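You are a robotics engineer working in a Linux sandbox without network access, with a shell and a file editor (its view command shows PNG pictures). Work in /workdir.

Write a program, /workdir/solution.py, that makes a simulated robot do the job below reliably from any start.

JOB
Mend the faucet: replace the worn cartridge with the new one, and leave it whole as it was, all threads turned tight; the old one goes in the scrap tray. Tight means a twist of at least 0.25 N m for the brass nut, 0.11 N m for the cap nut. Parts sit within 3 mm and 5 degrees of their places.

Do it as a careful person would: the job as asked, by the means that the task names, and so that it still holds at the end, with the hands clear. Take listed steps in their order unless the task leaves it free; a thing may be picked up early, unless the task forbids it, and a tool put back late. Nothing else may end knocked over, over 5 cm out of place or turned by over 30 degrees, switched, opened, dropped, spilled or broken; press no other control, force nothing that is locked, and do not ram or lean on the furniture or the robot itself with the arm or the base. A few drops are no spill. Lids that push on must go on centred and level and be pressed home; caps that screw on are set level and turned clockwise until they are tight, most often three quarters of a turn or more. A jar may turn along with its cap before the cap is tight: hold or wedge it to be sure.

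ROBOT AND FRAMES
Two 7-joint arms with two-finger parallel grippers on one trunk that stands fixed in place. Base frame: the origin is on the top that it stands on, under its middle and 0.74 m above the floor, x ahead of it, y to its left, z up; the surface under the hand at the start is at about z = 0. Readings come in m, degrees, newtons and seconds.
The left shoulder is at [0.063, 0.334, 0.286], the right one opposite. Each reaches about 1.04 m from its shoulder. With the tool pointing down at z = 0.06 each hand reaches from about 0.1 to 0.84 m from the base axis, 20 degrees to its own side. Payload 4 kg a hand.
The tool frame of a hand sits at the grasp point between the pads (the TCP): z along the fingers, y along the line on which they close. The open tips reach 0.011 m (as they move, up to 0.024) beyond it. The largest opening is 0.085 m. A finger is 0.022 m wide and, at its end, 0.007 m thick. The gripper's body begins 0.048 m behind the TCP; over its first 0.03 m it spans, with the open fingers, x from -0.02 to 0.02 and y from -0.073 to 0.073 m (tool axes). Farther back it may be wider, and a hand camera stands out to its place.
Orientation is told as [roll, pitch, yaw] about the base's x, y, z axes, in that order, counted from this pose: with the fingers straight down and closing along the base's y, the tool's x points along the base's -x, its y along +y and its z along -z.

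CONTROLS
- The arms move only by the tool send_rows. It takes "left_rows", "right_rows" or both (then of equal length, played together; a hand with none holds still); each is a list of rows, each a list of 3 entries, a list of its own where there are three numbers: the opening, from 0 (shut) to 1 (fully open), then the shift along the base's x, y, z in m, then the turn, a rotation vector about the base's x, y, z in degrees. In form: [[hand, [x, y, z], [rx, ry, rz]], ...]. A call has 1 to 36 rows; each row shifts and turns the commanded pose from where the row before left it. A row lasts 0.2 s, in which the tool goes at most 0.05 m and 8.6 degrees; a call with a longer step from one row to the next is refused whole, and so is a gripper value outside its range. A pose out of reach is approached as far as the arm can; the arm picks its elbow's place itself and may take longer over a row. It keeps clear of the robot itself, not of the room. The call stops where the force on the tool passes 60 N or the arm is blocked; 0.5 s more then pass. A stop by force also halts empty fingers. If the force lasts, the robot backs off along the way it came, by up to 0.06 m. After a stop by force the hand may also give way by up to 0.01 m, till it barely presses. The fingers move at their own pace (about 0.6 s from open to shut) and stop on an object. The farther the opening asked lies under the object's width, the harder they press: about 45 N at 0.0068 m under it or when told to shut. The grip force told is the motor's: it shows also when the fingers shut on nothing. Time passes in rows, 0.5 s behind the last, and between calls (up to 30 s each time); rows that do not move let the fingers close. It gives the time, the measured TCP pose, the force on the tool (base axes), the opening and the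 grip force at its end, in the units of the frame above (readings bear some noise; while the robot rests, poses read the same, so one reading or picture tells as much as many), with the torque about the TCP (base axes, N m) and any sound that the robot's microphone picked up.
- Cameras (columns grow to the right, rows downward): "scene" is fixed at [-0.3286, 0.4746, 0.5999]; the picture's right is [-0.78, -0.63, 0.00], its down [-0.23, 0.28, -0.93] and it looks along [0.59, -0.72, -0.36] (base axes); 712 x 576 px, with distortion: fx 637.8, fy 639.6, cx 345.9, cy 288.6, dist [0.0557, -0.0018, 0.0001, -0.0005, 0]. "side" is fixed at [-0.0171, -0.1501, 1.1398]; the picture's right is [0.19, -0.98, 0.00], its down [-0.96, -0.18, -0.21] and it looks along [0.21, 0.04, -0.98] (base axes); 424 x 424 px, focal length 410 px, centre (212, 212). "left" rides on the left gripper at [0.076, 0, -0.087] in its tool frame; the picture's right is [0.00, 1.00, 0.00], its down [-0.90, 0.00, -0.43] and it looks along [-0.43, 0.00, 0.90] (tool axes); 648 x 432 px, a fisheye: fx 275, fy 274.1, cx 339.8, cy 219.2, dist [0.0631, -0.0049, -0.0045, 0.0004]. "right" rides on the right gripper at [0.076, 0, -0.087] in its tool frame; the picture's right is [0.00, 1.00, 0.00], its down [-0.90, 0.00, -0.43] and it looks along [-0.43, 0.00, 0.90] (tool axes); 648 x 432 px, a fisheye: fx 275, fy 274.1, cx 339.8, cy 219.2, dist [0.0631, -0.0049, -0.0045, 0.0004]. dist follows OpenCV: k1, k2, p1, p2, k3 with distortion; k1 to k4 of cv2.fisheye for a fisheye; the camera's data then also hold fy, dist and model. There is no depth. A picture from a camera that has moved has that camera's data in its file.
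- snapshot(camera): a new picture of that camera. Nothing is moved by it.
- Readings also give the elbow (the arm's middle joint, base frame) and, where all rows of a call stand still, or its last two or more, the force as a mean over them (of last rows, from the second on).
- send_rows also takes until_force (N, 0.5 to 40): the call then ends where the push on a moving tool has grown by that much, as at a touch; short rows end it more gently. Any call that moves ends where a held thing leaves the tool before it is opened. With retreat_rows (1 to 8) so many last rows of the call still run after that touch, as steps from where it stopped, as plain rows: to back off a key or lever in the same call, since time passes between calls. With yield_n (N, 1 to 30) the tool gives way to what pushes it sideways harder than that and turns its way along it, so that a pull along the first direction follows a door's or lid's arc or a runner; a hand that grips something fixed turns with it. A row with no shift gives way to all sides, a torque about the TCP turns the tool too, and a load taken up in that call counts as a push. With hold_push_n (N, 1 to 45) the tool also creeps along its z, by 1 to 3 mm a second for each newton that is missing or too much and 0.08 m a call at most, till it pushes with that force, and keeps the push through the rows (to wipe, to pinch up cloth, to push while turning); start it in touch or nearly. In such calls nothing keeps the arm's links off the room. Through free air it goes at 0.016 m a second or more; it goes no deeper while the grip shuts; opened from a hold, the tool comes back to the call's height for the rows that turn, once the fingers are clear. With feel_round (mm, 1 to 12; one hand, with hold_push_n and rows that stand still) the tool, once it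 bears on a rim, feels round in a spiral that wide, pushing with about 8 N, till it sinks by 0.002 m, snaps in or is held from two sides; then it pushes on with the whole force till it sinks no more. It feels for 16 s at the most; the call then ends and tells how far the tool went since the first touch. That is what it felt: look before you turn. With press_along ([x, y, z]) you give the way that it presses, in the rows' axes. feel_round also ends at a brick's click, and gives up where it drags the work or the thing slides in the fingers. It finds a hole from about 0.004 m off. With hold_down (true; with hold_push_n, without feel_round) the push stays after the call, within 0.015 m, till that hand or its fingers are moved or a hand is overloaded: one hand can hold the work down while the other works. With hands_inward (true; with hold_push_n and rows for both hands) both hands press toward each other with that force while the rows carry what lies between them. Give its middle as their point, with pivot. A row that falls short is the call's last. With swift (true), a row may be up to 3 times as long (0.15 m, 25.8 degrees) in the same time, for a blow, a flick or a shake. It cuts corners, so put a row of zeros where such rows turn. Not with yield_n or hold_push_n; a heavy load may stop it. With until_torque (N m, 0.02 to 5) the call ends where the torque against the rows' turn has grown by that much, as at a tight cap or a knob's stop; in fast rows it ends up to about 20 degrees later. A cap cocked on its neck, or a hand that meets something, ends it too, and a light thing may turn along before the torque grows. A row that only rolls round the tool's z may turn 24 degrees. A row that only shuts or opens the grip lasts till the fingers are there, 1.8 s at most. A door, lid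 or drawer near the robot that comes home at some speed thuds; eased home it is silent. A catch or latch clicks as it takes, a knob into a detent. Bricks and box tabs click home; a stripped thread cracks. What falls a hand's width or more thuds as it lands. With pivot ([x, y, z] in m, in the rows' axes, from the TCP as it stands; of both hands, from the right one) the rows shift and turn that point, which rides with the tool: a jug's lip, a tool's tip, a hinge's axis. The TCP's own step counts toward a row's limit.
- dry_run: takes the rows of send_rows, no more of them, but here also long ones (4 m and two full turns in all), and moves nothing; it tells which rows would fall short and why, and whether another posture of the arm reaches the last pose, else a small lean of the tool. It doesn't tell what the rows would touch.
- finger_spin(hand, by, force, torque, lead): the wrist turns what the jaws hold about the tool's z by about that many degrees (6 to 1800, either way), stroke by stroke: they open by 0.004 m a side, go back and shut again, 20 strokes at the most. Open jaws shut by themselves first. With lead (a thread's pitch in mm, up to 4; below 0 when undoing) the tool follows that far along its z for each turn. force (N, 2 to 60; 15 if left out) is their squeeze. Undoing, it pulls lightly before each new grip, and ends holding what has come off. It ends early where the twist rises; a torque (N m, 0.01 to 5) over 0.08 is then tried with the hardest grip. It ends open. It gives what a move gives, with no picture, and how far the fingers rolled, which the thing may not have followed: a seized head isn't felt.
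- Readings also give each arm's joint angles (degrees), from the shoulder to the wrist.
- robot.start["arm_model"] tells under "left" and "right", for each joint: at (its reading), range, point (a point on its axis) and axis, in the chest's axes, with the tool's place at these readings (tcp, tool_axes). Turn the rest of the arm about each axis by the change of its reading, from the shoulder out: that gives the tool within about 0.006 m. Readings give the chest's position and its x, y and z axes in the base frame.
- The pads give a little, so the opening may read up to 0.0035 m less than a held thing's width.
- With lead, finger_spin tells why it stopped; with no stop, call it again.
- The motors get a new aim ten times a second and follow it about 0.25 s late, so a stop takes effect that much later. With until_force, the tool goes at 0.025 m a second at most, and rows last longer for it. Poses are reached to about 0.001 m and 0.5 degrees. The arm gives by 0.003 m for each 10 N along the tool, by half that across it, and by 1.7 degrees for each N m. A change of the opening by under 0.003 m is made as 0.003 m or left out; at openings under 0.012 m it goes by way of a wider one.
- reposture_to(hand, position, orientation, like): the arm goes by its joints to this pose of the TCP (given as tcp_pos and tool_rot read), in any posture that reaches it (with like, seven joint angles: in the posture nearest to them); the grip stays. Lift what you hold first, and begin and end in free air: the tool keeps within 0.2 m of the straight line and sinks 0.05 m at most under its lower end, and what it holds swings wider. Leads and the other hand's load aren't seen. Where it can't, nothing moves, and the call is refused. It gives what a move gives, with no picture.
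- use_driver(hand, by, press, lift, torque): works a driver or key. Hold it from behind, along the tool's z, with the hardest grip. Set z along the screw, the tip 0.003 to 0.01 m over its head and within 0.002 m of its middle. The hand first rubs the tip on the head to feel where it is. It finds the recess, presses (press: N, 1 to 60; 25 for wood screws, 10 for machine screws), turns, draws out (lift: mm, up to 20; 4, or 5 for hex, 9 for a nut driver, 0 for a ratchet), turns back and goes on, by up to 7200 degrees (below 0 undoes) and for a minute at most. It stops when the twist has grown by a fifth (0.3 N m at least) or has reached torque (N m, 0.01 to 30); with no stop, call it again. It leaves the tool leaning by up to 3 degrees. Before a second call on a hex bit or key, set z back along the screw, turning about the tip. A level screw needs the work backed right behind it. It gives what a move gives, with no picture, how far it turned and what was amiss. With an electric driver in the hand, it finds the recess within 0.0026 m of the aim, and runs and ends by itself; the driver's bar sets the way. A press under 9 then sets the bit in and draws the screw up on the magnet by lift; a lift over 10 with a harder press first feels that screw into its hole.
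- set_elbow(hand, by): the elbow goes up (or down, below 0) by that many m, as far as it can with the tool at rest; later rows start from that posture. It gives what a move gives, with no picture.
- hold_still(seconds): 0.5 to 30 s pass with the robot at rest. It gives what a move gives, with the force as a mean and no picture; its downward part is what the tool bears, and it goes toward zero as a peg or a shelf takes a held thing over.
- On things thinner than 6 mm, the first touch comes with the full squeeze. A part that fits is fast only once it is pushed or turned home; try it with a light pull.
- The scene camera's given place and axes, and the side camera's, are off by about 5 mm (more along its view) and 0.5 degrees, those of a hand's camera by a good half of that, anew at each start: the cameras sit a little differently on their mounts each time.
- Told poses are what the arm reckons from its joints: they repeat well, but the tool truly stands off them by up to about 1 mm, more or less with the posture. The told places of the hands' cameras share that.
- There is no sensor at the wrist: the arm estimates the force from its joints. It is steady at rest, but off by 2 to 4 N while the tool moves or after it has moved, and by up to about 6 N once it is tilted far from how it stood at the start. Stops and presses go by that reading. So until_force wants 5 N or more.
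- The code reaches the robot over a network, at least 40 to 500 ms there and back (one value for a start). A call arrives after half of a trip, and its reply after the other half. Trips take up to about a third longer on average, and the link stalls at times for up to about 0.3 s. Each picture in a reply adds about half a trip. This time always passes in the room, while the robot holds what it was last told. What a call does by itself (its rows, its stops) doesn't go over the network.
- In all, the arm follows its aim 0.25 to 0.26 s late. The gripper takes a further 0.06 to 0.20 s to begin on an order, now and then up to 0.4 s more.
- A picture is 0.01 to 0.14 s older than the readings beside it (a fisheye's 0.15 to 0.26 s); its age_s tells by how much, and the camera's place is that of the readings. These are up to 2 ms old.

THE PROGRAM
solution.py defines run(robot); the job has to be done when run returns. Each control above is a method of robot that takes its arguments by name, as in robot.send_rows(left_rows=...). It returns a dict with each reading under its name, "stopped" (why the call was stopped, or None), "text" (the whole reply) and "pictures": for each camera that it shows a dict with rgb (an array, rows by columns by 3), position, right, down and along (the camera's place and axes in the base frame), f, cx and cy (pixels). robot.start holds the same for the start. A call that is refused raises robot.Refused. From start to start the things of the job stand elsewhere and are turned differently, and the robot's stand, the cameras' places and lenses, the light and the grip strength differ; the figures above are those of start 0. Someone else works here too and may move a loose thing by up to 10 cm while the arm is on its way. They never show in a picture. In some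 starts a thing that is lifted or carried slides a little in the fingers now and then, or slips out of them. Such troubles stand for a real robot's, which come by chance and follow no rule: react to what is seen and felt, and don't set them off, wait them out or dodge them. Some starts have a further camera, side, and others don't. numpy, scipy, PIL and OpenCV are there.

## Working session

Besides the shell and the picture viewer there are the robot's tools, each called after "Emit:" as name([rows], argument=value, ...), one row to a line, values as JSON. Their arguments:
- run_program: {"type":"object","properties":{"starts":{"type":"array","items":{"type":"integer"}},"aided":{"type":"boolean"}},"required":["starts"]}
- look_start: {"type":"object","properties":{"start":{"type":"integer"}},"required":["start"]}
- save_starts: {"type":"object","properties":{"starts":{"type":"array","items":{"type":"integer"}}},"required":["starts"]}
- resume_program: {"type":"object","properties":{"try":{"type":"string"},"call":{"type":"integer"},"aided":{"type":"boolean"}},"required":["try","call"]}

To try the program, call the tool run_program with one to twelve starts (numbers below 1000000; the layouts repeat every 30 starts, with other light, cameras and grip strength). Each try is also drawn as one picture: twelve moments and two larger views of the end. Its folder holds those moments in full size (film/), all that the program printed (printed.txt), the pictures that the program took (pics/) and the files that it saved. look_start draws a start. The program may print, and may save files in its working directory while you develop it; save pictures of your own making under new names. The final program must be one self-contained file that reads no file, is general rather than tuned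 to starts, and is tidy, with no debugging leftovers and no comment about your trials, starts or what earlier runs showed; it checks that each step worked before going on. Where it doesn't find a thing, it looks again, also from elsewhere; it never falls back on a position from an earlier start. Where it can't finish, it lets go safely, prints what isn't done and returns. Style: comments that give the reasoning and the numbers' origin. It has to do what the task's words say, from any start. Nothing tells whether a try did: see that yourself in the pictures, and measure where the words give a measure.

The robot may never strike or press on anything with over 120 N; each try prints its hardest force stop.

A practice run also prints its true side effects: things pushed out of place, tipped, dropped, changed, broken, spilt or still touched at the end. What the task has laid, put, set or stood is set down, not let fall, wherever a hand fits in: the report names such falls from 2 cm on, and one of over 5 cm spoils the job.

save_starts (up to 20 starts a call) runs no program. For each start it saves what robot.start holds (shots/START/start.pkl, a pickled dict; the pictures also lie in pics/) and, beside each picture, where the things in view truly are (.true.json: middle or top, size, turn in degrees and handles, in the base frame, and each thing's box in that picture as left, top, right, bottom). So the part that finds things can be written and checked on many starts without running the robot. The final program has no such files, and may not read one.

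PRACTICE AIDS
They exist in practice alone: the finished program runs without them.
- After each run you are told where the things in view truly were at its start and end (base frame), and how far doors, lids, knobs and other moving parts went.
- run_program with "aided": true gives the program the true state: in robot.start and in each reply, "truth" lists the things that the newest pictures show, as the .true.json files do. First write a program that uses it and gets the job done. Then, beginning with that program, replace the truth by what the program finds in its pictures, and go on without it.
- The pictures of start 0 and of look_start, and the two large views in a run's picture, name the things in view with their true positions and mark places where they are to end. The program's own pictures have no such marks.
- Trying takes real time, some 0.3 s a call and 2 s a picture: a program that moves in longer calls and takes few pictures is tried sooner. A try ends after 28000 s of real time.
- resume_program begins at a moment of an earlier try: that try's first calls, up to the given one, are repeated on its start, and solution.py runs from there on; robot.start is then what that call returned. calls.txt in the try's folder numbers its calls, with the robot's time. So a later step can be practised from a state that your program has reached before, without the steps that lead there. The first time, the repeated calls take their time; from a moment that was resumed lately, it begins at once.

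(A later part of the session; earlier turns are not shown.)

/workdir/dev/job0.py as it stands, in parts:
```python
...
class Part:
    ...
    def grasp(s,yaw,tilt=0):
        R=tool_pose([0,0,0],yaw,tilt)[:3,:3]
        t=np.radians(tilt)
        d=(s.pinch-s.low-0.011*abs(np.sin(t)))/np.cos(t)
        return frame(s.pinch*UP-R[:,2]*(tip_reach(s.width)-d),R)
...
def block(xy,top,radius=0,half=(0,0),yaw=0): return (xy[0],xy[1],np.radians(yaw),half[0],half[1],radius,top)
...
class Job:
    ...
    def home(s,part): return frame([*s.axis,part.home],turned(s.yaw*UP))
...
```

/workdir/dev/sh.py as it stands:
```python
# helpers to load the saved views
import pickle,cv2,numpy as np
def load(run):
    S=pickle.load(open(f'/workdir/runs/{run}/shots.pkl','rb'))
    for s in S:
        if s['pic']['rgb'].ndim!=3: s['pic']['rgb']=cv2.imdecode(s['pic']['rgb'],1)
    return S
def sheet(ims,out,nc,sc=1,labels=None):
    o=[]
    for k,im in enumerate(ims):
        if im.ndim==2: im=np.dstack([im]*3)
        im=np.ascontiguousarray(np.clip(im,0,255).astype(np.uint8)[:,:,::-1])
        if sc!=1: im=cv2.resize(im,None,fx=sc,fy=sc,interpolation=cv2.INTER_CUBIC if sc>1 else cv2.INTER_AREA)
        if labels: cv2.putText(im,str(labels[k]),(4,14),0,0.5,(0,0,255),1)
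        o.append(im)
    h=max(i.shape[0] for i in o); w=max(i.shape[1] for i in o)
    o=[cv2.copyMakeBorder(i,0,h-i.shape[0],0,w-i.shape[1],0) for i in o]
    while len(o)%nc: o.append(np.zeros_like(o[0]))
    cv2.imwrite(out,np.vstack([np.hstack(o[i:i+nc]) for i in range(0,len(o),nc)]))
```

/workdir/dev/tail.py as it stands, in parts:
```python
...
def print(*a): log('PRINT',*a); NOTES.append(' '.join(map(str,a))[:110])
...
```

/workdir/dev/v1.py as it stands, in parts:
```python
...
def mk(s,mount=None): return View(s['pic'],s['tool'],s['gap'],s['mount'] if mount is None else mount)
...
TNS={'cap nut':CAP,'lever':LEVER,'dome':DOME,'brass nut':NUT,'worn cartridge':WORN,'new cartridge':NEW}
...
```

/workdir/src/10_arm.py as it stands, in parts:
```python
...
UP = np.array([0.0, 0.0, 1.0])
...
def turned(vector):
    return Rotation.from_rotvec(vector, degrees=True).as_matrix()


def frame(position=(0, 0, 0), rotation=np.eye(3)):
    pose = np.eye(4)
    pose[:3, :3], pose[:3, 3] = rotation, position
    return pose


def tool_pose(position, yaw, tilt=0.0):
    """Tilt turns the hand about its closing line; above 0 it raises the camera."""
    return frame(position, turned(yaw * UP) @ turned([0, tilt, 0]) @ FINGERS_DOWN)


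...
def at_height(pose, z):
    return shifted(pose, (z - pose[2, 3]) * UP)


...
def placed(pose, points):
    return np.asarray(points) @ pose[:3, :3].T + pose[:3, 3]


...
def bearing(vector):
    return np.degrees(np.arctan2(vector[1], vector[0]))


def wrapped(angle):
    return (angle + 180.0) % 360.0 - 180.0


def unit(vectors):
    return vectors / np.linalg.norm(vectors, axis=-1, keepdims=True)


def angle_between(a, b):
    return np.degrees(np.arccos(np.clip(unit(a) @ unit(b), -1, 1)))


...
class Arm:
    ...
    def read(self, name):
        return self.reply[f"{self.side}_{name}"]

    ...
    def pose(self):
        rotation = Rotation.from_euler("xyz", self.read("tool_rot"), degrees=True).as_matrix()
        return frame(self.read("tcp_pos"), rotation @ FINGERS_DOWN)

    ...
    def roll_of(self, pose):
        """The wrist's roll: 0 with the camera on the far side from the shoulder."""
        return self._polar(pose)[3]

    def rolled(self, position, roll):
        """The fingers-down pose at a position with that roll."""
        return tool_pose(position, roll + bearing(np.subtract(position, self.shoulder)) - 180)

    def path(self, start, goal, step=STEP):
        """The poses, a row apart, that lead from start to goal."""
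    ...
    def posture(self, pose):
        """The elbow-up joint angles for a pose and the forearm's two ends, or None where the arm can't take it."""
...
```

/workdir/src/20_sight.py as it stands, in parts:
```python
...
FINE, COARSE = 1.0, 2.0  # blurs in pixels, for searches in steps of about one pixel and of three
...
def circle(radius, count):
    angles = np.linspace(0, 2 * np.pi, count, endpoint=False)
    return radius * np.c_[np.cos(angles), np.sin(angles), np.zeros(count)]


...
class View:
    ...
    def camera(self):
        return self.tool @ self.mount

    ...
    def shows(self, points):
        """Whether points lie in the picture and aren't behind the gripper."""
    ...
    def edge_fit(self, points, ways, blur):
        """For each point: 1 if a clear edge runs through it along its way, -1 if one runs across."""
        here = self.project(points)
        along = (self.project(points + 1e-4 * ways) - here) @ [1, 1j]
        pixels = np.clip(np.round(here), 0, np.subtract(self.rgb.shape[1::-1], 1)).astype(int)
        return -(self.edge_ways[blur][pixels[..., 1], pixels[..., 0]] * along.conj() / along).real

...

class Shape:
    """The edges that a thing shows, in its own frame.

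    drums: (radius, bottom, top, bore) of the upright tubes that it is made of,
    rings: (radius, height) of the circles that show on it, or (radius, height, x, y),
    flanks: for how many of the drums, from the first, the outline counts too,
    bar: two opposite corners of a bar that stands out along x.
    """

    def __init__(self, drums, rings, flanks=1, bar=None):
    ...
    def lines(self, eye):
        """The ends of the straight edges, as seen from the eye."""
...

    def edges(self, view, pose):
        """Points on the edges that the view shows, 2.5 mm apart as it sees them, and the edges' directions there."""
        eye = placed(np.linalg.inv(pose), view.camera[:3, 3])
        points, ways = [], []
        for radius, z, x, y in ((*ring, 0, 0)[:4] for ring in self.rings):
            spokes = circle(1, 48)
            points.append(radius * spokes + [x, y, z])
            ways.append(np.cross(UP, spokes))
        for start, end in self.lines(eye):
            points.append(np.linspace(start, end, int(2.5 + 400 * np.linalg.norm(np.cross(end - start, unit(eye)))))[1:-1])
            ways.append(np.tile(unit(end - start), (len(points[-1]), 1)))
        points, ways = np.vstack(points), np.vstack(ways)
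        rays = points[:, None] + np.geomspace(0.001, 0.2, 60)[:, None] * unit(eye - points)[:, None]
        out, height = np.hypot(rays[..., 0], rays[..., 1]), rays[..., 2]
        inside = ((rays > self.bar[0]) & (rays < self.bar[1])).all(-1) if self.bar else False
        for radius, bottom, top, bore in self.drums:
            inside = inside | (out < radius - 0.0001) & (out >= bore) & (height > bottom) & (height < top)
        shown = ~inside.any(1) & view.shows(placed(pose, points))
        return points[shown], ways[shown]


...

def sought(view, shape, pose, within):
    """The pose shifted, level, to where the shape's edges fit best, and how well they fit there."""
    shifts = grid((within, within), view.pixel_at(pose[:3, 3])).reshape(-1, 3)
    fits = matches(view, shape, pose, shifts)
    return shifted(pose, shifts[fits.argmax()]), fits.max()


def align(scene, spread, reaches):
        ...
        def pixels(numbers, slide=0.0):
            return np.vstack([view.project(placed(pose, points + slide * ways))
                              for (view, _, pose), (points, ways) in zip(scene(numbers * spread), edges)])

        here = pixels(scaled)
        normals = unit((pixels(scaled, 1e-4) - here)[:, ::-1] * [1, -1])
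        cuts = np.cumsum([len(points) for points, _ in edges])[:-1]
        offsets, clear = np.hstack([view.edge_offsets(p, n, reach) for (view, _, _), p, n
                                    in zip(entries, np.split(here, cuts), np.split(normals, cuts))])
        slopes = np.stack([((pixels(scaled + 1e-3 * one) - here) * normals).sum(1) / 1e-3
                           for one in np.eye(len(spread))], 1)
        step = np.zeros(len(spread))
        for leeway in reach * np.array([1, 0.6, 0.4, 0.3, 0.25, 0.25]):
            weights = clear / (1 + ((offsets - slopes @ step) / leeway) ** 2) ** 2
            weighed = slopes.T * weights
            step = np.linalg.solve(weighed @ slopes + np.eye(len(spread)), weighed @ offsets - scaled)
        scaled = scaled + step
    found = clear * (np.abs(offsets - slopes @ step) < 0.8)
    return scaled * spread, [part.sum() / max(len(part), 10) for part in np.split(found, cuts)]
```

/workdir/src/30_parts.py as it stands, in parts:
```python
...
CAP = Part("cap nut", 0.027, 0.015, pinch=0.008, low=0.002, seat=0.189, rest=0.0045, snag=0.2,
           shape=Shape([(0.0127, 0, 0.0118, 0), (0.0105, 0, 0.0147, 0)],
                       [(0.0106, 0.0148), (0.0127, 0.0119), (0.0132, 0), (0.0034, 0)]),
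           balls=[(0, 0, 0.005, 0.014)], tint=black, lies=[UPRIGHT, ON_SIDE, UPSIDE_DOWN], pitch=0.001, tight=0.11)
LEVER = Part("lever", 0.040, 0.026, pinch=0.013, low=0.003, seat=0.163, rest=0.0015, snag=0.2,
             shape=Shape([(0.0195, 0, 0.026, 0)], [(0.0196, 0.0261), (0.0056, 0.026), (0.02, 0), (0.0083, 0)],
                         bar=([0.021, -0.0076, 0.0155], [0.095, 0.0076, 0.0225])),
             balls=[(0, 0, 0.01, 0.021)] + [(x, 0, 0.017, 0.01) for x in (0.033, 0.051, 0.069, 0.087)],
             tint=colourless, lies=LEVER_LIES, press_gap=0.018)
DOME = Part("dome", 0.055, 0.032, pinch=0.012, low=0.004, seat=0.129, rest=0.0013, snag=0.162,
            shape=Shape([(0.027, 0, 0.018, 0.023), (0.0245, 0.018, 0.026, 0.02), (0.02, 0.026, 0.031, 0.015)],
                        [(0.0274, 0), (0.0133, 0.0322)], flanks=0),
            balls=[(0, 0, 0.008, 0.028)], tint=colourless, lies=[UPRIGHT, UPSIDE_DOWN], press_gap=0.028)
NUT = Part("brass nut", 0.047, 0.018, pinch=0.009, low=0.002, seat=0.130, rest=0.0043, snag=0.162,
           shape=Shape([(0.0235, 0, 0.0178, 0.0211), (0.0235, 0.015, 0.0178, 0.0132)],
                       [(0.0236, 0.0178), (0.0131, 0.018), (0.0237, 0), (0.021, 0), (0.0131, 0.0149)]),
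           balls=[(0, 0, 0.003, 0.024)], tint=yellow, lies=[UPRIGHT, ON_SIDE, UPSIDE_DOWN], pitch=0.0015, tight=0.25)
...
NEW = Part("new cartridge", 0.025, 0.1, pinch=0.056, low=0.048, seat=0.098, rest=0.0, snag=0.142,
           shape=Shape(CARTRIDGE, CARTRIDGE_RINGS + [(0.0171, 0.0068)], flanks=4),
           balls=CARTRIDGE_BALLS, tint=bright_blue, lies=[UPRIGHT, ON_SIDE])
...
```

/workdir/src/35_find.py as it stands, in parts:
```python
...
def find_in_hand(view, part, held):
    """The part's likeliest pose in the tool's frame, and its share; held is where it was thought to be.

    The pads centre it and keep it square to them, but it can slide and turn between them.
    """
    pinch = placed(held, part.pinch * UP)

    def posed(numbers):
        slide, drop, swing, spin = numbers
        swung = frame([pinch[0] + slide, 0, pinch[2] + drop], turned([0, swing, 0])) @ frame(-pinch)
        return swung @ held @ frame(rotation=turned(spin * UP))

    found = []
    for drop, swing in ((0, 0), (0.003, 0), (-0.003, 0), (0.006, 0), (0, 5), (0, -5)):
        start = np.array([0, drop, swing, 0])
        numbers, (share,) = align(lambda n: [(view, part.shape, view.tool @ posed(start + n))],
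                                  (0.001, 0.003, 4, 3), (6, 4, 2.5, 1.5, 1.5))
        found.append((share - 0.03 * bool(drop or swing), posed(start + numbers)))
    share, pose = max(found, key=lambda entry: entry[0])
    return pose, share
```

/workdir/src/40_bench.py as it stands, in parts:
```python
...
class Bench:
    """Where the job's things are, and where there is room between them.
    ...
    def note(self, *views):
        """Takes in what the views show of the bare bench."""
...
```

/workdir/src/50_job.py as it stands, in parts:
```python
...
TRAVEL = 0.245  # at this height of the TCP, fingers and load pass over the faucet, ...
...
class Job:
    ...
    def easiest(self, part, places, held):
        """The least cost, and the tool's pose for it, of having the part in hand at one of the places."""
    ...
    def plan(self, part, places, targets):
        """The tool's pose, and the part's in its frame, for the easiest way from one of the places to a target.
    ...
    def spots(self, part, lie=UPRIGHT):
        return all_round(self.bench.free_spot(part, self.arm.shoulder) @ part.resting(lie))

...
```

```bash
cd /workdir; cp -r src bak/src_018; python - <<'E'
import re
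p='src/20_sight.py'; s=open(p).read()
old=s[s.index('    def edges(self, view, pose):'):s.index('def sought(')]
new='''    def edges(self, view, pose, most=1000):
        """Points on the edges that are turned to the view, and the edges' directions there."""
        eye = placed(np.linalg.inv(pose), view.camera[:3, 3])
        points, ways = [], []
        for radius, z, x, y in ((*ring, 0, 0)[:4] for ring in self.rings):
            points.append(radius * SPOKES + [x, y, z])
            ways.append(SPOKES[:, [1, 0, 2]] * [-1, 1, 0])
        for start, end in self.lines(eye):
            seen_length = np.linalg.norm(end - start) * np.sin(np.radians(angle_between(end - start, eye)))
            points.append(np.linspace(start, end, int(2.5 + seen_length / 0.0025))[1:-1])
            ways.append(np.tile(unit(end - start), (len(points[-1]), 1)))
        points, ways = (a[::1 + len(a) // most] for a in (np.vstack(points), np.vstack(ways)))
        rays = points[:, None] + RAY_STEPS[:, None] * unit(eye - points)[:, None]
        out, height = np.hypot(rays[..., 0], rays[..., 1]), rays[..., 2]
        inside = ((rays > self.bar[0]) & (rays < self.bar[1])).all(-1) if self.bar else False
        for radius, bottom, top, bore in self.drums:
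            inside = inside | (out < radius - 0.0001) & (out >= bore) & (height > bottom) & (height < top)
        return points[~inside.any(1)], ways[~inside.any(1)]


def matches(view, shape, pose, shifts, blur=FINE):
    """How well the shape's edges fit the picture (1 at best) for each of the shifts of its pose."""
    points, ways = shape.edges(view, pose, most=int(160 / blur))
    fits = view.edge_fit(placed(pose, points) + shifts[:, None], ways @ pose[:3, :3].T, blur)
    return fits.mean(1)


'''
s=s.replace(old,new)
s=s.replace('''class Shape:
''','''SPOKES, RAY_STEPS = circle(1, 48), np.geomspace(0.001, 0.2, 60)


class Shape:
''')
s=s.replace('''        slopes = np.stack([((pixels(scaled''','''        shown = np.hstack([view.shows(placed(pose, points)) for (view, _, pose), (points, _) in zip(entries, edges)])
        clear *= shown
        slopes = np.stack([((pixels(scaled''')
s=s.replace('''    return scaled * spread, [part.sum() / max(len(part), 10) for part in np.split(found, cuts)]''','''    # Hidden edges don't count against a shape, unless they are most of it.
    return scaled * spread, [f.sum() / max(s.sum(), len(s) / 2) for f, s in zip(np.split(found, cuts), np.split(shown, cuts))]''')
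open(p,'w').write(s)
E
time python dev/t_reg.py standing in_hand on_faucet 2>&1 | cut -c1-170
```

```text
faucet     brass nut      n  1 old 0.77-0.77 new 0.59/0.59/0.59 other max 0.00 margin min 0.59 med 0.59 | err mean -65.2 sd 0.0 max 65.2 dold max 0.0 t 0.1
faucet     lever          n 50 old 0.42-0.68 new 0.61/0.68/0.78 other max 0.00 margin min 0.61 med 0.68 | err mean 0.0 sd 0.6 max 1.6 dold max 2.3 t 0.6
        012_start43 34 [0.52 0.63 0.   0.2  2.3  0.6 ]
hand       brass nut      n 48 old 0.61-0.72 new 0.53/0.64/0.70 other max 0.00 margin min 0.53 med 0.64 | err mean -0.2 sd 0.5 max 1.9 dold max 1.1 t 0.1
hand       cap nut        n 48 old 0.61-0.75 new 0.63/0.74/0.82 other max 0.00 margin min 0.63 med 0.74 | err mean -0.2 sd 0.7 max 2.6 dold max 0.4 t 0.1
hand       dome           n 48 old 0.50-0.73 new 0.45/0.77/0.92 other max 0.00 margin min 0.45 med 0.77 | err mean 0.8 sd 0.9 max 3.2 dold max 4.9 t 0.1
        012_start38 13 [ 0.68  0.7   0.   -3.24  4.23  0.09]
        014_start63 29 [ 0.73  0.75  0.   -0.31  4.7   0.09]
        014_start71 30 [0.54 0.57 0.   0.55 4.23 0.06]
        014_start75 29 [0.72 0.78 0.   1.48 4.92 0.11]
hand       lever          n 48 old 0.46-0.67 new 0.45/0.68/0.77 other max 0.00 margin min 0.45 med 0.68 | err mean 0.0 sd 1.2 max 4.8 dold max 0.4 t 0.2
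hand       new cartridge  n 24 old 0.62-0.74 new 0.63/0.76/0.85 other max 0.00 margin min 0.63 med 0.76 | err mean -0.2 sd 0.6 max 1.3 dold max 0.4 t 0.2
hand       worn cartridge n 25 old 0.50-0.67 new 0.53/0.70/0.81 other max 0.00 margin min 0.53 med 0.70 | err mean -0.7 sd 0.8 max 2.4 dold max 1.8 t 0.2
stand far  brass nut      n 30 old 0.57-0.71 new 0.72/0.83/0.91 other max 0.74 margin min 0.01 med 0.11 | err mean 1.3 sd 0.7 max 2.5 dold max 1.4 t 0.2
stand far  cap nut        n 27 old 0.52-0.65 new 0.62/0.73/0.78 other max 0.59 margin min 0.09 med 0.16 | err mean 1.1 sd 0.5 max 2.8 dold max 0.5 t 0.2
stand far  dome           n 24 old 0.49-0.72 new 0.66/0.83/0.93 other max 0.64 margin min 0.08 med 0.27 | err mean 1.1 sd 0.7 max 2.7 dold max 1.7 t 0.2
stand far  lever          n 27 old 0.53-0.70 new 0.59/0.71/0.84 other max 0.72 margin min -0.00 med 0.11 | err mean 1.5 sd 0.7 max 3.2 dold max 4.7 t 0.5
        014_start71 34 [0.6  0.66 0.65 2.1  4.69 0.5 ]
stand far  new cartridge  n 24 old 0.54-0.71 new 0.66/0.76/0.83 other max 0.41 margin min 0.42 med 0.49 | err mean 1.1 sd 0.7 max 2.8 dold max 3.5 t 0.2
        014_start70 21 [0.63 0.7  0.26 2.12 3.5  0.21]
stand near brass nut      n 47 old 0.63-0.74 new 0.65/0.75/0.82 other max 0.47 margin min 0.24 med 0.32 | err mean 0.8 sd 0.5 max 2.5 dold max 0.2 t 0.2
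stand near cap nut        n 49 old 0.60-0.73 new 0.63/0.73/0.79 other max 0.48 margin min 0.15 med 0.30 | err mean 0.8 sd 0.5 max 3.0 dold max 0.1 t 0.2
stand near dome           n 48 old 0.50-0.86 new 0.67/0.86/0.94 other max 0.37 margin min 0.36 med 0.54 | err mean 0.9 sd 0.5 max 2.4 dold max 0.9 t 0.1
stand near lever          n 49 old 0.51-0.68 new 0.66/0.75/0.82 other max 0.65 margin min 0.01 med 0.17 | err mean 1.1 sd 0.7 max 3.3 dold max 3.0 t 1.4
        012_start39 12 [0.6  0.66 0.58 1.91 3.   1.35]
stand near new cartridge  n 24 old 0.60-0.74 new 0.70/0.78/0.84 other max 0.36 margin min 0.44 med 0.51 | err mean 0.9 sd 0.5 max 2.6 dold max 0.2 t 0.2
stand near worn cartridge n 24 old 0.40-0.57 new 0.60/0.69/0.81 other max 0.32 margin min 0.35 med 0.44 | err mean 0.8 sd 0.6 max 2.3 dold max 2.4 t 0.2
        012_start48 19 [0.46 0.67 0.29 1.   2.38 0.18]
real	3m17.317s
user	6m19.601s
sys	0m3.297s
```

```bash
cd /workdir; grep -h "find_standing lever" runs/01[24]_start*/log.txt | grep -o "TRUE.*" | grep -o "tilt [0-9.]*" | sort | uniq -c; grep -n "find_standing lever" runs/012_start39/log.txt runs/014_start71/log.txt | cut -c1-200; grep -n "find_in_hand lever" runs/012_start39/log.txt runs/014_start71/log.txt | cut -c1-220
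```

```text
     78 tilt 0
      5 tilt 11
runs/012_start39/log.txt:85:  find_standing lever [240.6, 50.4, 0.0] yaw 134.1 tilt 0.0 share 0.60 TRUE [0.213, 0.077] yaw -45.0 tilt 0 z [0.0, 0.026] (0.3s)
runs/012_start39/log.txt:86:  find_standing lever None share 0.00  (0.0s)
runs/012_start39/log.txt:297:  find_standing lever [238.7, 50.6, 0.0] yaw 136.2 tilt 0.0 share 0.72 TRUE [0.213, 0.077] yaw -45.0 tilt 0 z [0.0, 0.026] (0.3s)
runs/012_start39/log.txt:298:  find_standing lever None share 0.00  (0.0s)
runs/012_start39/log.txt:303:  find_standing lever [240.2, 50.6, 0.0] yaw 136.0 tilt 0.0 share 0.57 TRUE [0.213, 0.077] yaw -45.0 tilt 0 z [0.0, 0.026] (0.3s)
runs/012_start39/log.txt:304:  find_standing lever None share 0.00  (0.0s)
runs/014_start71/log.txt:86:  find_standing lever [441.1, -239.3, 0.0] yaw 46.7 tilt 0.0 share 0.68 TRUE [0.467, -0.212] yaw -134.0 tilt 0 z [0.0, 0.026] (0.3s)
runs/014_start71/log.txt:87:  find_standing lever None share 0.00  (0.0s)
runs/014_start71/log.txt:312:  find_standing lever [440.7, -239.7, 0.0] yaw 47.1 tilt 0.0 share 0.70 TRUE [0.467, -0.212] yaw -134.0 tilt 0 z [0.0, 0.026] (0.3s)
runs/014_start71/log.txt:313:  find_standing lever None share 0.00  (0.0s)
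runs/014_start71/log.txt:318:  find_standing lever [441.0, -239.5, 0.0] yaw 45.1 tilt 0.0 share 0.70 TRUE [0.467, -0.212] yaw -134.0 tilt 0 z [0.0, 0.026] (0.3s)
runs/014_start71/log.txt:319:  find_standing lever None share 0.00  (0.0s)
runs/014_start71/log.txt:335: find_standing lever [444.1, -251.4, 3.8] yaw 65.1 tilt 11.0 share 0.55 TRUE [0.463, -0.216] yaw -115.0 tilt 11 z [-0.014, 0.033] (0.5s)
runs/014_start71/log.txt:336: find_standing lever [332.4, 56.7, 30.0] yaw 113.8 tilt 0.0 share 0.42 TRUE [0.463, -0.216] yaw -115.0 tilt 11 z [-0.014, 0.033] (0.3s)
runs/014_start71/log.txt:339: find_standing lever [446.1, -248.8, 0.0] yaw 62.6 tilt 0.0 share 0.60 TRUE [0.463, -0.216] yaw -115.0 tilt 11 z [-0.014, 0.033] (0.3s)
runs/014_start71/log.txt:340: find_standing lever None share 0.00  (0.0s)
runs/014_start71/log.txt:346:  find_standing lever [445.8, -252.7, 3.8] yaw 64.0 tilt 11.0 share 0.67 TRUE [0.463, -0.216] yaw -115.0 tilt 11 z [-0.014, 0.033] (0.3s)
runs/014_start71/log.txt:347:  find_standing lever None share 0.00  (0.0s)
runs/014_start71/log.txt:352:  find_standing lever [446.4, -252.3, 3.8] yaw 66.3 tilt 11.0 share 0.74 TRUE [0.463, -0.216] yaw -115.0 tilt 11 z [-0.014, 0.033] (0.3s)
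runs/014_start71/log.txt:353:  find_standing lever None share 0.00  (0.0s)
runs/012_start39/log.txt:78:  find_in_hand lever d [-0.5, 0.0, 0.5] [0.0, -0.4, -0.5] share 0.62 [240.4, 49.9, 219.1] yaw 135.6 tilt 0.4 TRUE [0.213, 0.077] yaw -45.0 tilt 1 z [0.219, 0.246] (0.1s)
runs/012_start39/log.txt:314:   find_in_hand lever d [-0.8, 0.0, 0.1] [0.0, 0.1, 0.6] share 0.61 [274.3, -251.4, 219.9] yaw 89.7 tilt 0.2 TRUE [0.275, -0.213] yaw -91.0 tilt 0 z [0.22, 0.246] (0.1s)
runs/014_start71/log.txt:79:  find_in_hand lever d [0.3, 0.0, 0.7] [-0.0, -0.5, 0.1] share 0.70 [439.9, -240.2, 218.8] yaw 44.9 tilt 0.7 TRUE [0.467, -0.213] yaw -134.0 tilt 0 z [0.218, 0.245] (0.1s)
runs/014_start71/log.txt:363:   find_in_hand lever d [-0.2, 0.0, 0.7] [0.0, 0.6, 0.3] share 0.66 [324.3, -0.9, 218.5] yaw 89.1 tilt 0.8 TRUE [0.326, 0.037] yaw -91.0 tilt 1 z [0.219, 0.246] (0.1s)
```

```bash
cd /workdir; cat > dev/t_ih2.py <<'E'
exec(open('/workdir/dev/v1.py').read())
from multiprocessing import Pool
import os
def num(s): return [float(x) for x in re.findall(r'-?\d+\.?\d*',s)]
def one(d):
    S=load(d); out=[]; L=[l.strip() for l in open(f'/workdir/runs/{d}/log.txt')]; k=None
    for i,s in enumerate(L):
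        if s.startswith('SHOT'): k=int(s.split()[1])
        m=re.match(r'(find_in_hand) (.*?) (\[|d )',s)
        if not m or 'TRUE' not in s: continue
        part=TNS[m[2]]; n=num(s); v=mk(S[k])
        pos=np.array(n[7:10])/1e3; yaw=n[10]
        res=np.linalg.inv(v.tool)@frame(pos,turned(yaw*UP))
        tilt=round(angle_between(v.tool[:3,2],-UP)/8)*8
        cands=[np.linalg.inv(part.grasp(y,t)) for y in ((0,180) if part is LEVER else (0,)) for t in (tilt,-tilt)]
        held=min(cands,key=lambda h:angle_between(h[:3,2],res[:3,2])+(part is LEVER)*angle_between(h[:3,0],res[:3,0]))
        p,sc=find_in_hand(v,part,held); w=v.tool@p
        mid=placed(w,[0.0375*(part is LEVER),0,part.height/2]); tc=np.array(n[12:14])
        out.append((part.name,d,k,tilt,sc,np.linalg.norm(mid[:2]-tc)*1e3,angle_between(w[:3,2],UP),n[11],n[15],(w[2,3]-n[16])*1e3,np.linalg.norm(w[:3,3]-pos)*1e3))
    return out
if __name__=='__main__':
    runs=sorted(os.path.basename(d) for d in glob.glob('/workdir/runs/01[24]_start*'))
    R=sum(Pool(2).map(one,runs),[])
    for key in sorted({r[0] for r in R}):
        A=[r for r in R if r[0]==key]; a=np.array([r[3:] for r in A])
        print(key,'xy err mean %.1f max %.1f; tilt err mean %.1f max %.1f (old %.1f %.1f)'%(a[:,2].mean(),a[:,2].max(),abs(a[:,3]-a[:,5]).mean(),abs(a[:,3]-a[:,5]).max(),abs(a[:,4]-a[:,5]).mean(),abs(a[:,4]-a[:,5]).max()))
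        for r in A:
            if r[5]>2.6 or abs(r[6]-r[8])>3 or r[10]>2: print('    ',r[1],r[2],np.round(r[3:],2))
E
python dev/t_ih2.py
```

```text
brass nut xy err mean 0.7 max 1.6; tilt err mean 0.7 max 1.8 (old 0.9 2.4)
cap nut xy err mean 0.7 max 1.9; tilt err mean 0.8 max 3.5 (old 0.7 3.2)
     012_start48 9 [0.   0.7  0.21 3.45 3.2  0.   0.53 0.07]
dome xy err mean 0.7 max 1.8; tilt err mean 1.0 max 4.3 (old 0.9 4.1)
     012_start38 13 [ 0.    0.7   1.74  2.9   0.5   0.   -3.24  4.23]
     012_start43 13 [ 0.    0.45  0.89  5.17  5.1   1.   -0.65  0.33]
     014_start63 29 [ 0.    0.75  0.26  0.9   2.6   0.   -0.31  4.7 ]
     014_start71 30 [0.   0.57 0.23 1.1  2.2  0.   0.55 4.23]
     014_start75 29 [0.   0.78 0.77 1.16 2.1  0.   1.48 4.92]
     014_start77 29 [0.   0.64 1.6  4.32 0.4  0.   1.57 0.8 ]
lever xy err mean 0.8 max 1.8; tilt err mean 0.7 max 2.5 (old 0.5 2.4)
new cartridge xy err mean 0.6 max 1.3; tilt err mean 0.5 max 1.3 (old 0.5 1.2)
worn cartridge xy err mean 0.7 max 1.4; tilt err mean 0.6 max 2.6 (old 0.7 2.5)
```

```bash
cd /workdir; sed -e 's/        p,sc=find_in_hand(v,part,held); w=v.tool@p/        if part.name not in sys.argv[2]: continue\n        pin=placed(held,part.pinch*UP); held=frame(pin,turned([0,float(sys.argv[1]),0]))@frame(-pin)@held\n        p,sc=find_in_hand(v,part,held); w=v.tool@p/' dev/t_ih2.py > dev/t_ih3.py; python dev/t_ih3.py 11 lever | head -12;  python dev/t_ih3.py -11 lever | head -12
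```

```text
lever xy err mean 0.8 max 2.2; tilt err mean 0.9 max 4.6 (old 0.5 2.4)
     012_start43 32 [0.   0.47 2.18 5.63 3.4  1.   2.78 1.4 ]
     012_start50 32 [ 0.    0.53  0.97  2.58  1.1   0.   -2.94  3.22]
     012_start56 11 [ 0.    0.63  1.95  1.54  0.6   0.   -3.41  2.62]
     012_start56 35 [ 0.    0.67  0.95  3.36  0.4   0.   -0.54  0.64]
     014_start65 11 [ 0.    0.69  1.02  0.53  0.6   0.   -2.18  2.  ]
     014_start70 11 [0.   0.41 1.55 0.15 2.8  3.   1.02 3.99]
lever xy err mean 1.1 max 2.8; tilt err mean 3.8 max 7.2 (old 0.5 2.4)
     012_start30 11 [ 0.    0.6   1.17  4.83  0.5   0.   -1.14  1.53]
     012_start31 11 [ 0.    0.5   0.24  5.43  0.6   0.   -1.04  2.44]
     012_start31 34 [ 0.    0.55  0.46  4.54  1.3   0.   -0.59  1.74]
     012_start34 11 [ 0.    0.54  0.05  5.37  0.4   0.   -1.26  2.82]
     012_start34 32 [ 0.    0.51  1.2   3.48  0.8   0.   -1.09  2.36]
     012_start38 11 [ 0.    0.63  0.76  3.19  2.4   0.   -1.04  1.26]
     012_start38 32 [ 0.    0.51  0.94  5.65  0.1   0.   -0.81  1.7 ]
     012_start39 32 [ 0.    0.54  0.64  5.08  0.2   0.   -0.28  0.74]
     012_start43 11 [ 0.    0.56  1.53  5.76  0.6   0.   -0.31  2.15]
     012_start43 32 [0.   0.61 1.52 4.56 3.4  1.   2.02 1.41]
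     012_start44 11 [ 0.    0.66  0.91  3.71  0.2   0.   -2.66  2.35]
```

```bash
cd /workdir; sed -i 's/for drop, swing in ((0, 0), (0.003, 0), (-0.003, 0), (0.006, 0), (0, 5), (0, -5)):/for drop, swing in ((0, 0), (0.003, 0), (-0.003, 0), (0.006, 0), (0, 5), (0, -5), (0, 10), (0, -10)):/' src/35_find.py; python dev/t_ih3.py -11 lever | head -5; python dev/t_ih2.py; cat dev/t_dome.py; cat dev/sh.py; ls shots | head -40 | tr '\n' ' '
```

```text
lever xy err mean 0.9 max 2.2; tilt err mean 1.2 max 5.6 (old 0.5 2.4)
     012_start34 11 [ 0.    0.57  0.5   0.86  0.4   0.   -1.4   2.56]
     012_start34 32 [ 0.    0.51  1.2   3.48  0.8   0.   -1.09  2.36]
     012_start38 11 [ 0.    0.63  0.76  3.19  2.4   0.   -1.04  1.26]
     012_start43 32 [0.   0.61 1.52 4.56 3.4  1.   2.02 1.41]
brass nut xy err mean 0.7 max 1.6; tilt err mean 0.7 max 1.8 (old 0.9 2.4)
cap nut xy err mean 0.7 max 1.9; tilt err mean 0.8 max 3.5 (old 0.7 3.2)
     012_start48 9 [0.   0.7  0.21 3.45 3.2  0.   0.53 0.07]
dome xy err mean 0.7 max 1.8; tilt err mean 1.0 max 4.3 (old 0.9 4.1)
     012_start38 13 [ 0.    0.7   1.74  2.9   0.5   0.   -3.24  4.23]
     014_start63 29 [ 0.    0.75  0.26  0.9   2.6   0.   -0.31  4.7 ]
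     014_start71 30 [0.   0.57 0.23 1.1  2.2  0.   0.55 4.23]
     014_start75 29 [0.   0.78 0.77 1.16 2.1  0.   1.48 4.92]
     014_start77 29 [0.   0.64 1.6  4.32 0.4  0.   1.57 0.8 ]
lever xy err mean 0.8 max 1.8; tilt err mean 0.7 max 2.5 (old 0.5 2.4)
new cartridge xy err mean 0.6 max 1.3; tilt err mean 0.5 max 1.3 (old 0.5 1.2)
worn cartridge xy err mean 0.7 max 1.4; tilt err mean 0.6 max 2.6 (old 0.7 2.5)
exec(open('/workdir/dev/v1.py').read())
def num(s): return [float(x) for x in re.findall(r'-?\d+\.?\d*',s)]
ims=[];lab=[];E=[]
for d in sorted(glob.glob('/workdir/runs/01[24]_start*')):
    d=d.split('/')[-1]; S=None
    for s in (l.strip() for l in open(f'/workdir/runs/{d}/log.txt')):
        if s.startswith('SHOT'): k=int(s.split()[1])
        if s.startswith('find_in_hand dome') and 'TRUE' in s:
            S=S or pickle.load(open(f'/workdir/runs/{d}/shots.pkl','rb')); sh=S[k]; sh['pic']['rgb']=cv2.imdecode(sh['pic']['rgb'],1)
            n=num(s); v=mk(sh); part=DOME; tilt=round(angle_between(v.tool[:3,2],-UP)/8)*8
            held=min([np.linalg.inv(part.grasp(0,t)) for t in (tilt,-tilt)],key=lambda h:angle_between((v.tool@h)[:3,2],UP))
            p,sc=find_in_hand(v,part,held); w=v.tool@p
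            tc=np.array(n[12:14]); e=np.linalg.norm(placed(w,0.016*UP)[:2]-tc)*1e3; eo=np.linalg.norm(np.array(n[7:9])/1e3-tc)*1e3
            E.append((e,eo,angle_between(w[:3,2],UP)-n[15],n[11]-n[15],(w[2,3]-n[16])*1e3,n[9]-n[16]*1e3))
            if e>2.5 or abs(E[-1][2])>3 or sc<0.5:
                print(d,k,'new err %.1f old %.1f tilt err new %.1f old %.1f zerr %.1f %.1f'%E[-1],'true tilt',n[15],'sc %.2f'%sc)
                ims.append(crop(v,[(part.shape,w)],size=100,sc=1.9)); lab.append(d)
E=np.array(E); print(np.sqrt((E**2).mean(0)),abs(E).max(0))
if ims: sheet(ims,'/workdir/tmp/a.png',4,1,lab)
# helpers to load the saved views
import pickle,cv2,numpy as np
def load(run):
    S=pickle.load(open(f'/workdir/runs/{run}/shots.pkl','rb'))
    for s in S:
        if s['pic']['rgb'].ndim!=3: s['pic']['rgb']=cv2.imdecode(s['pic']['rgb'],1)
    return S
def sheet(ims,out,nc,sc=1,labels=None):
    o=[]
    for k,im in enumerate(ims):
        if im.ndim==2: im=np.dstack([im]*3)
        im=np.ascontiguousarray(np.clip(im,0,255).astype(np.uint8)[:,:,::-1])
        if sc!=1: im=cv2.resize(im,None,fx=sc,fy=sc,interpolation=cv2.INTER_CUBIC if sc>1 else cv2.INTER_AREA)
        if labels: cv2.putText(im,str(labels[k]),(4,14),0,0.5,(0,0,255),1)
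        o.append(im)
    h=max(i.shape[0] for i in o); w=max(i.shape[1] for i in o)
    o=[cv2.copyMakeBorder(i,0,h-i.shape[0],0,w-i.shape[1],0) for i in o]
    while len(o)%nc: o.append(np.zeros_like(o[0]))
    cv2.imwrite(out,np.vstack([np.hstack(o[i:i+nc]) for i in range(0,len(o),nc)]))
0 1 10 11 12 13 14 15 16 17 18 19 2 20 21 22 23 24 25 26 27 28 29 3 4 5 6 7 8 9 
```

```bash
cd /workdir; cat > dev/v2.py <<'E'
exec(open('/workdir/dev/v1.py').read())
exec(compile(open('/workdir/src/50_job.py').read(),'job','exec'))
import os
def num(s): return [float(x) for x in re.findall(r'-?\d+\.?\d*',s)]
class FR:
    def __init__(s,n): s.start=pickle.load(open(f'/workdir/shots/{n%30}/start.pkl','rb'))
def fake_job(d):
    """the job as it is after the survey of run d, with the four parts laid out"""
    L=[l.strip() for l in open(f'/workdir/runs/{d}/log.txt')]; S=load(d); k=0
    for s in L:
        if s.startswith('SHOT'): k=int(s.split()[1])
        if s.startswith('calibrate') and 'None' not in s: n=num(s); fa=frame(np.array(n[:3])/1e3,turned(n[3]*UP))
        if s.startswith('find_tray') and not s.startswith('find_tray None'): n=num(s); tray=frame(np.array(n[:3])/1e3,turned(n[3]*UP))
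        if s.startswith('find_blue') and not s.startswith('find_blue None'): n=num(s); blue=frame(np.array(n[:3])/1e3)
        if s.startswith('REMOVE'): break
    job=Job(FR(int(d.split('start')[1]))); arm=job.arm
    job.idle_arm.aim=job.idle_arm.rolled([0.3,0.44,0.45],0); arm.aim=arm.rolled(at_height(fa,TRAVEL)[:3,3],0)
    job.bench=b=Bench(fa,[block(frame(arm.shoulder),0.6,0.05),block(frame(job.idle_arm.shoulder),2.0,0.06),block(job.idle_arm.aim,2.0,0.08)])
    b.tray,b.places[NEW]=tray,blue; b.note(*[mk(s,S[k]['mount']) for s in S[:k+1]])
    for part in (CAP,LEVER,DOME,NUT):
        grasp,held=job.plan(part,[b.home(part)],job.spots(part)); b.places[part]=job.easiest(part,job.spots(part),held)[1]@held
    return job
RUNS=sorted(os.path.basename(d) for d in glob.glob('/workdir/runs/01[24]_start*'))
E
cat > dev/t_tilt.py <<'E'
exec(open('/workdir/dev/v2.py').read())
job=fake_job(RUNS[0]); arm=job.arm; print(arm.limits, arm.upper_arm, arm.forearm, arm.hand)
# lean: the way (relative to outward) in which the hand's body lies from the TCP
for d in (0.25,0.33,0.44,0.55,0.65):
    o=[]
    for lean in (0,30,60,90,120,150,180):
        r=[]
        for sign in (1,-1):
            best=0
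            for t in range(0,91,3):
                # tilt>0 raises the camera
                for yaw in (lean,lean+180):
                    p=tool_pose(arm.shoulder*[1,1,0]+[d,0,0.02],yaw,sign*t)
                    if t and abs(wrapped(bearing(-p[:,2])-lean))<1 and arm.posture(p) is not None and abs(arm.roll_of(p))<=150: best=t
            r.append(best)
        o.append('%2d/%2d'%tuple(r))
    print(d,' '.join(o))
E
python dev/t_tilt.py
```

```text
Traceback (most recent call last):
  File "/workdir/dev/t_tilt.py", line 2, in <module>
    job=fake_job(RUNS[0]); arm=job.arm; print(arm.limits, arm.upper_arm, arm.forearm, arm.hand)
  File "<string>", line 21, in fake_job
  File "job", line 224, in plan
OutOfReach: the hand can't get at it
```

```bash
cd /workdir; sed -i 's/job.plan(part,\[b.home(part)\],job.spots(part))/job.plan(part,alike(part,b.home(part)),job.spots(part))/' dev/v2.py; python dev/t_tilt.py
```

```text
[[-175.  175.]
 [-126.  126.]
 [-175.  175.]
 [   2.  145.]
 [-175.  175.]
 [-117.  117.]
 [-175.  175.]] 0.42080796095131096 0.31450014308422813 0.3095004038769578
0.25  0/84  0/90  6/90  9/90 57/90 90/90  0/ 0
0.33  0/69  0/75 21/90 24/90 18/90 90/90  3/ 0
0.44  0/51  3/57 75/75 48/90 33/90 90/90  9/ 0
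0.55  0/30  6/36 54/54 90/90 54/90 36/36 18/ 0
0.65  0/12 12/12 21/21 63/63 90/90 45/45 24/ 0
```

```bash
cd /workdir; for d in 018_start7 018_start2; do grep -n -B14 "came down" runs/$d/log.txt | grep -v "SHOT" | cut -c1-190 | tail -14; done; grep -h -A12 "plan_turn" runs/018_start2/log.txt | cut -c1-170 | tail -32
```

```text
295-  t 437.4 [515.2, 28.9, 244.8] e [0.0, -0.4, -0.2] [-0.1, 0.2, -111.9] F [0.6, 1.5, 1.4] Tz 0.01 op 0.0851 g 0.1 j [37, 40, -3, 60, 2, 80, 29] 
297-  find_loose new cartridge [525.9, 14.9, 17.2] yaw -86.4 tilt 90.0 share 0.63 TRUE [0.523, 0.063] yaw -176.0 tilt 90 z [-0.005, 0.04] views 2 lies 2 pts 284 (1.0s)
298-FIT new cartridge
299- TAKE new cartridge
300-  TURN_OVER new cartridge
301-   plan_turn new cartridge w 0.0344 tilts 54 54 end [482.0, -490.0, 17.2] yaw 90.4 tilt 90.0 (0.1s)
302-   t 439.8 [515.3, 29.3, 360.3] e [0.1, 0.1, 0.3] [0.0, -0.1, -111.9] F [1.4, 1.1, 1.9] Tz 0.04 op 0.054 g 0.1 j [37, 40, -2, 38, 2, 102, 29] 
303-   t 444.3 [524.6, 22.5, 359.7] e [-0.8, -0.0, -0.3] [-0.1, -0.2, 93.6] F [1.3, 0.1, 1.1] Tz -0.07 op 0.054 g 0.0 j [45, 41, 24, 38, -16, 103, -116] 
304-   t 446.5 [524.5, 22.5, 360.2] e [-0.9, -0.0, 0.2] [-0.2, -54.0, 93.8] F [1.5, -2.9, 1.4] Tz -0.07 op 0.054 g 0.0 j [18, 28, 9, 84, -62, 74, -75] 
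305-   t 447.9 [524.9, 21.8, 245.1] e [-0.5, -0.7, 0.1] [-0.1, -54.0, 93.8] F [2.8, -2.7, 1.9] Tz 0.04 op 0.054 g 0.2 j [16, 36, 6, 93, -67, 65, -58] 
306-   t 449.9 [524.7, 22.2, 77.4] e [-0.7, -0.3, -0.2] [-0.1, -53.9, 93.8] F [2.0, -0.2, 0.3] Tz 0.1 op 0.054 g 0.1 j [14, 54, 3, 98, -79, 57, -35] 
307-   CLOSE_ON new cartridge
308-    t 452.8 [524.0, 21.9, 30.2] e [-1.4, -0.6, 2.6] [-0.5, -53.8, 93.9] F [3.6, -2.0, 1.8] Tz 0.22 op 0.054 g 0.0 j [13, 59, 2, 97, -82, 55, -29] r11: TOUCH
309:PRINT new cartridge: the fingers came down on something
LET_GO
 t 453.9 [524.0, 21.8, 30.4] e [-1.4, -0.7, 0.2] [-0.5, -53.8, 93.9] F [3.3, -2.2, 0.7] Tz 0.15 op 0.0739 g 0.1 j [13, 59, 2, 97, -82, 55, -29] 
 t 456.9 [523.7, 21.7, 245.2] e [-1.7, -0.8, 0.2] [-0.5, -53.8, 93.9] F [0.5, -3.0, 2.0] Tz -0.15 op 0.0739 g 0.1 j [15, 36, 5, 94, -67, 64, -58] 
SEARCH new cartridge
--
   plan_turn new cartridge w 0.0344 tilts 54 54 end [482.0, -490.0, 17.2] yaw 89.7 tilt 90.0 (0.1s)
   t 480.5 [515.5, 29.0, 360.3] e [-0.4, 0.6, 0.3] [0.1, 0.2, -111.9] F [2.8, 1.3, 0.2] Tz -0.07 op 0.054 g 0.1 j [36, 40, -6, 38, 4, 101, 28] 
   t 485.1 [525.8, 22.7, 359.5] e [0.4, 0.3, -0.5] [-0.1, 0.2, 93.7] F [1.2, 0.3, 0.0] Tz -0.14 op 0.054 g 0.2 j [44, 42, 21, 37, -14, 103, -117] 
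   t 487.3 [525.6, 22.7, 359.9] e [0.2, 0.3, -0.1] [-0.5, -53.6, 93.9] F [3.3, -2.2, 0.9] Tz 0.23 op 0.054 g 0.0 j [16, 28, 6, 83, -60, 73, -76] 
   t 488.7 [525.3, 22.2, 244.9] e [-0.1, -0.2, -0.1] [0.1, -53.8, 93.5] F [3.2, -3.2, 1.8] Tz 0.05 op 0.054 g 0.1 j [14, 36, 4, 93, -66, 64, -59] 
   t 490.7 [526.1, 23.2, 77.6] e [0.7, 0.8, -0.0] [0.1, -53.8, 93.5] F [2.9, -1.0, 1.0] Tz 0.09 op 0.054 g 0.0 j [12, 54, 0, 97, -77, 55, -36] 
   CLOSE_ON new cartridge
    t 493.7 [525.7, 22.3, 27.7] e [0.3, -0.1, 0.1] [0.1, -53.8, 93.6] F [2.5, -2.9, 2.2] Tz 0.26 op 0.054 g 0.0 j [12, 60, -1, 96, -80, 54, -30] 
    t 495.1 [526.0, 22.4, 28.7] e [0.6, 0.0, 1.1] [0.0, -53.8, 93.6] F [3.0, -3.1, 2.1] Tz 0.22 op 0.0348 g 30.5 j [12, 60, -1, 96, -80, 54, -30] 
   t 497.4 [526.3, 22.7, 245.9] e [0.9, 0.3, 0.9] [0.0, -53.7, 93.6] F [0.3, -1.0, 0.5] Tz -0.14 op 0.0348 g 30.5 j [14, 36, 4, 93, -66, 64, -60] 
   t 498.9 [526.5, 22.7, 360.5] e [0.8, 0.3, 0.5] [0.0, -53.8, 93.6] F [3.4, -1.8, 0.9] Tz 0.14 op 0.0348 g 30.4 j [15, 28, 5, 83, -60, 73, -76] 
   t 501.1 [525.7, 23.0, 360.7] e [-0.0, 0.6, 0.7] [-0.2, 0.2, 93.7] F [0.7, 0.6, 1.0] Tz -0.08 op 0.0348 g 30.7 j [44, 41, 20, 37, -13, 103, -118] 
   t 506.3 [481.6, -497.4, 360.6] e [-0.4, 0.3, 0.6] [0.1, 0.1, -90.0] F [1.4, 1.3, 0.7] Tz -0.11 op 0.0348 g 30.8 j [-27, 20, -7, 73, 2, 88, 110] 
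--
   plan_turn new cartridge w 0.0344 tilts 18 62 end [463.8, -490.0, 13.2] yaw 75.0 tilt 10.0 (0.1s)
   t 542.8 [478.7, -512.7, 245.2] e [-0.5, -0.0, 0.2] [0.1, 0.0, -173.5] F [0.1, 1.1, 0.3] Tz 0.02 op 0.0543 g 0.1 j [-33, 24, -13, 88, 6, 68, 25] 
   t 545.8 [478.7, -517.2, 245.7] e [-0.7, -0.1, 0.7] [-0.1, 17.9, -90.4] F [2.3, -1.5, 0.9] Tz 0.03 op 0.0543 g 0.0 j [-56, 35, -37, 79, 4, 78, 111] 
   t 547.8 [479.6, -516.9, 79.5] e [0.2, 0.2, -1.0] [-0.2, 18.0, -90.5] F [0.7, -0.9, 2.5] Tz -0.05 op 0.0543 g 0.1 j [-53, 47, -33, 92, 9, 55, 112] 
   CLOSE_ON new cartridge
    t 550.6 [479.1, -516.7, 30.2] e [-0.3, 0.4, -0.3] [-0.2, 18.0, -90.5] F [0.9, -1.1, 3.8] Tz -0.03 op 0.0543 g 0.1 j [-52, 52, -31, 93, 11, 49, 112] 
    t 551.8 [479.1, -516.8, 30.4] e [-0.3, 0.3, -0.1] [-0.2, 17.9, -90.5] F [0.9, -1.1, 4.4] Tz -0.02 op 0.0344 g 30.8 j [-52, 52, -31, 93, 11, 49, 112] 
   t 554.1 [478.8, -517.2, 245.4] e [-0.6, -0.1, 0.4] [-0.2, 18.0, -90.5] F [1.9, -0.3, 1.0] Tz -0.07 op 0.0344 g 31.0 j [-56, 35, -37, 80, 4, 78, 111] 
   t 555.9 [478.7, -517.1, 244.8] e [-0.6, -0.0, -0.2] [-0.2, 17.9, -90.5] F [0.6, -1.0, 2.3] Tz -0.07 op 0.0344 g 30.7 j [-41, 31, -11, 80, -10, 79, 123] 
   t 558.7 [466.3, -481.4, 244.1] e [0.3, 0.4, -0.9] [0.2, -62.2, -105.2] F [-0.4, 0.3, -3.3] Tz 0.2 op 0.0344 g 30.8 j [18, 40, 7, 96, 49, 85, 41] 
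   t 560.7 [465.9, -481.6, 80.8] e [-0.1, 0.2, -0.7] [0.1, -62.1, -105.2] F [-1.1, 0.5, -3.3] Tz 0.29 op 0.0344 g 31.4 j [17, 58, 7, 97, 50, 72, 26] 
   t 563.5 [466.0, -481.6, 41.5] e [-0.0, 0.2, 0.0] [0.1, -62.1, -105.2] F [-1.2, 2.2, -2.7] Tz 0.42 op 0.0344 g 31.7 j [18, 63, 7, 96, 50, 70, 23] 
   t 564.5 [466.1, -481.6, 41.6] e [0.1, 0.2, 0.1] [0.1, -62.1, -105.2] F [-1.3, 2.1, -2.1] Tz 0.43 op 0.0543 g 0.0 j [18, 63, 7, 96, 50, 70, 23] 
```

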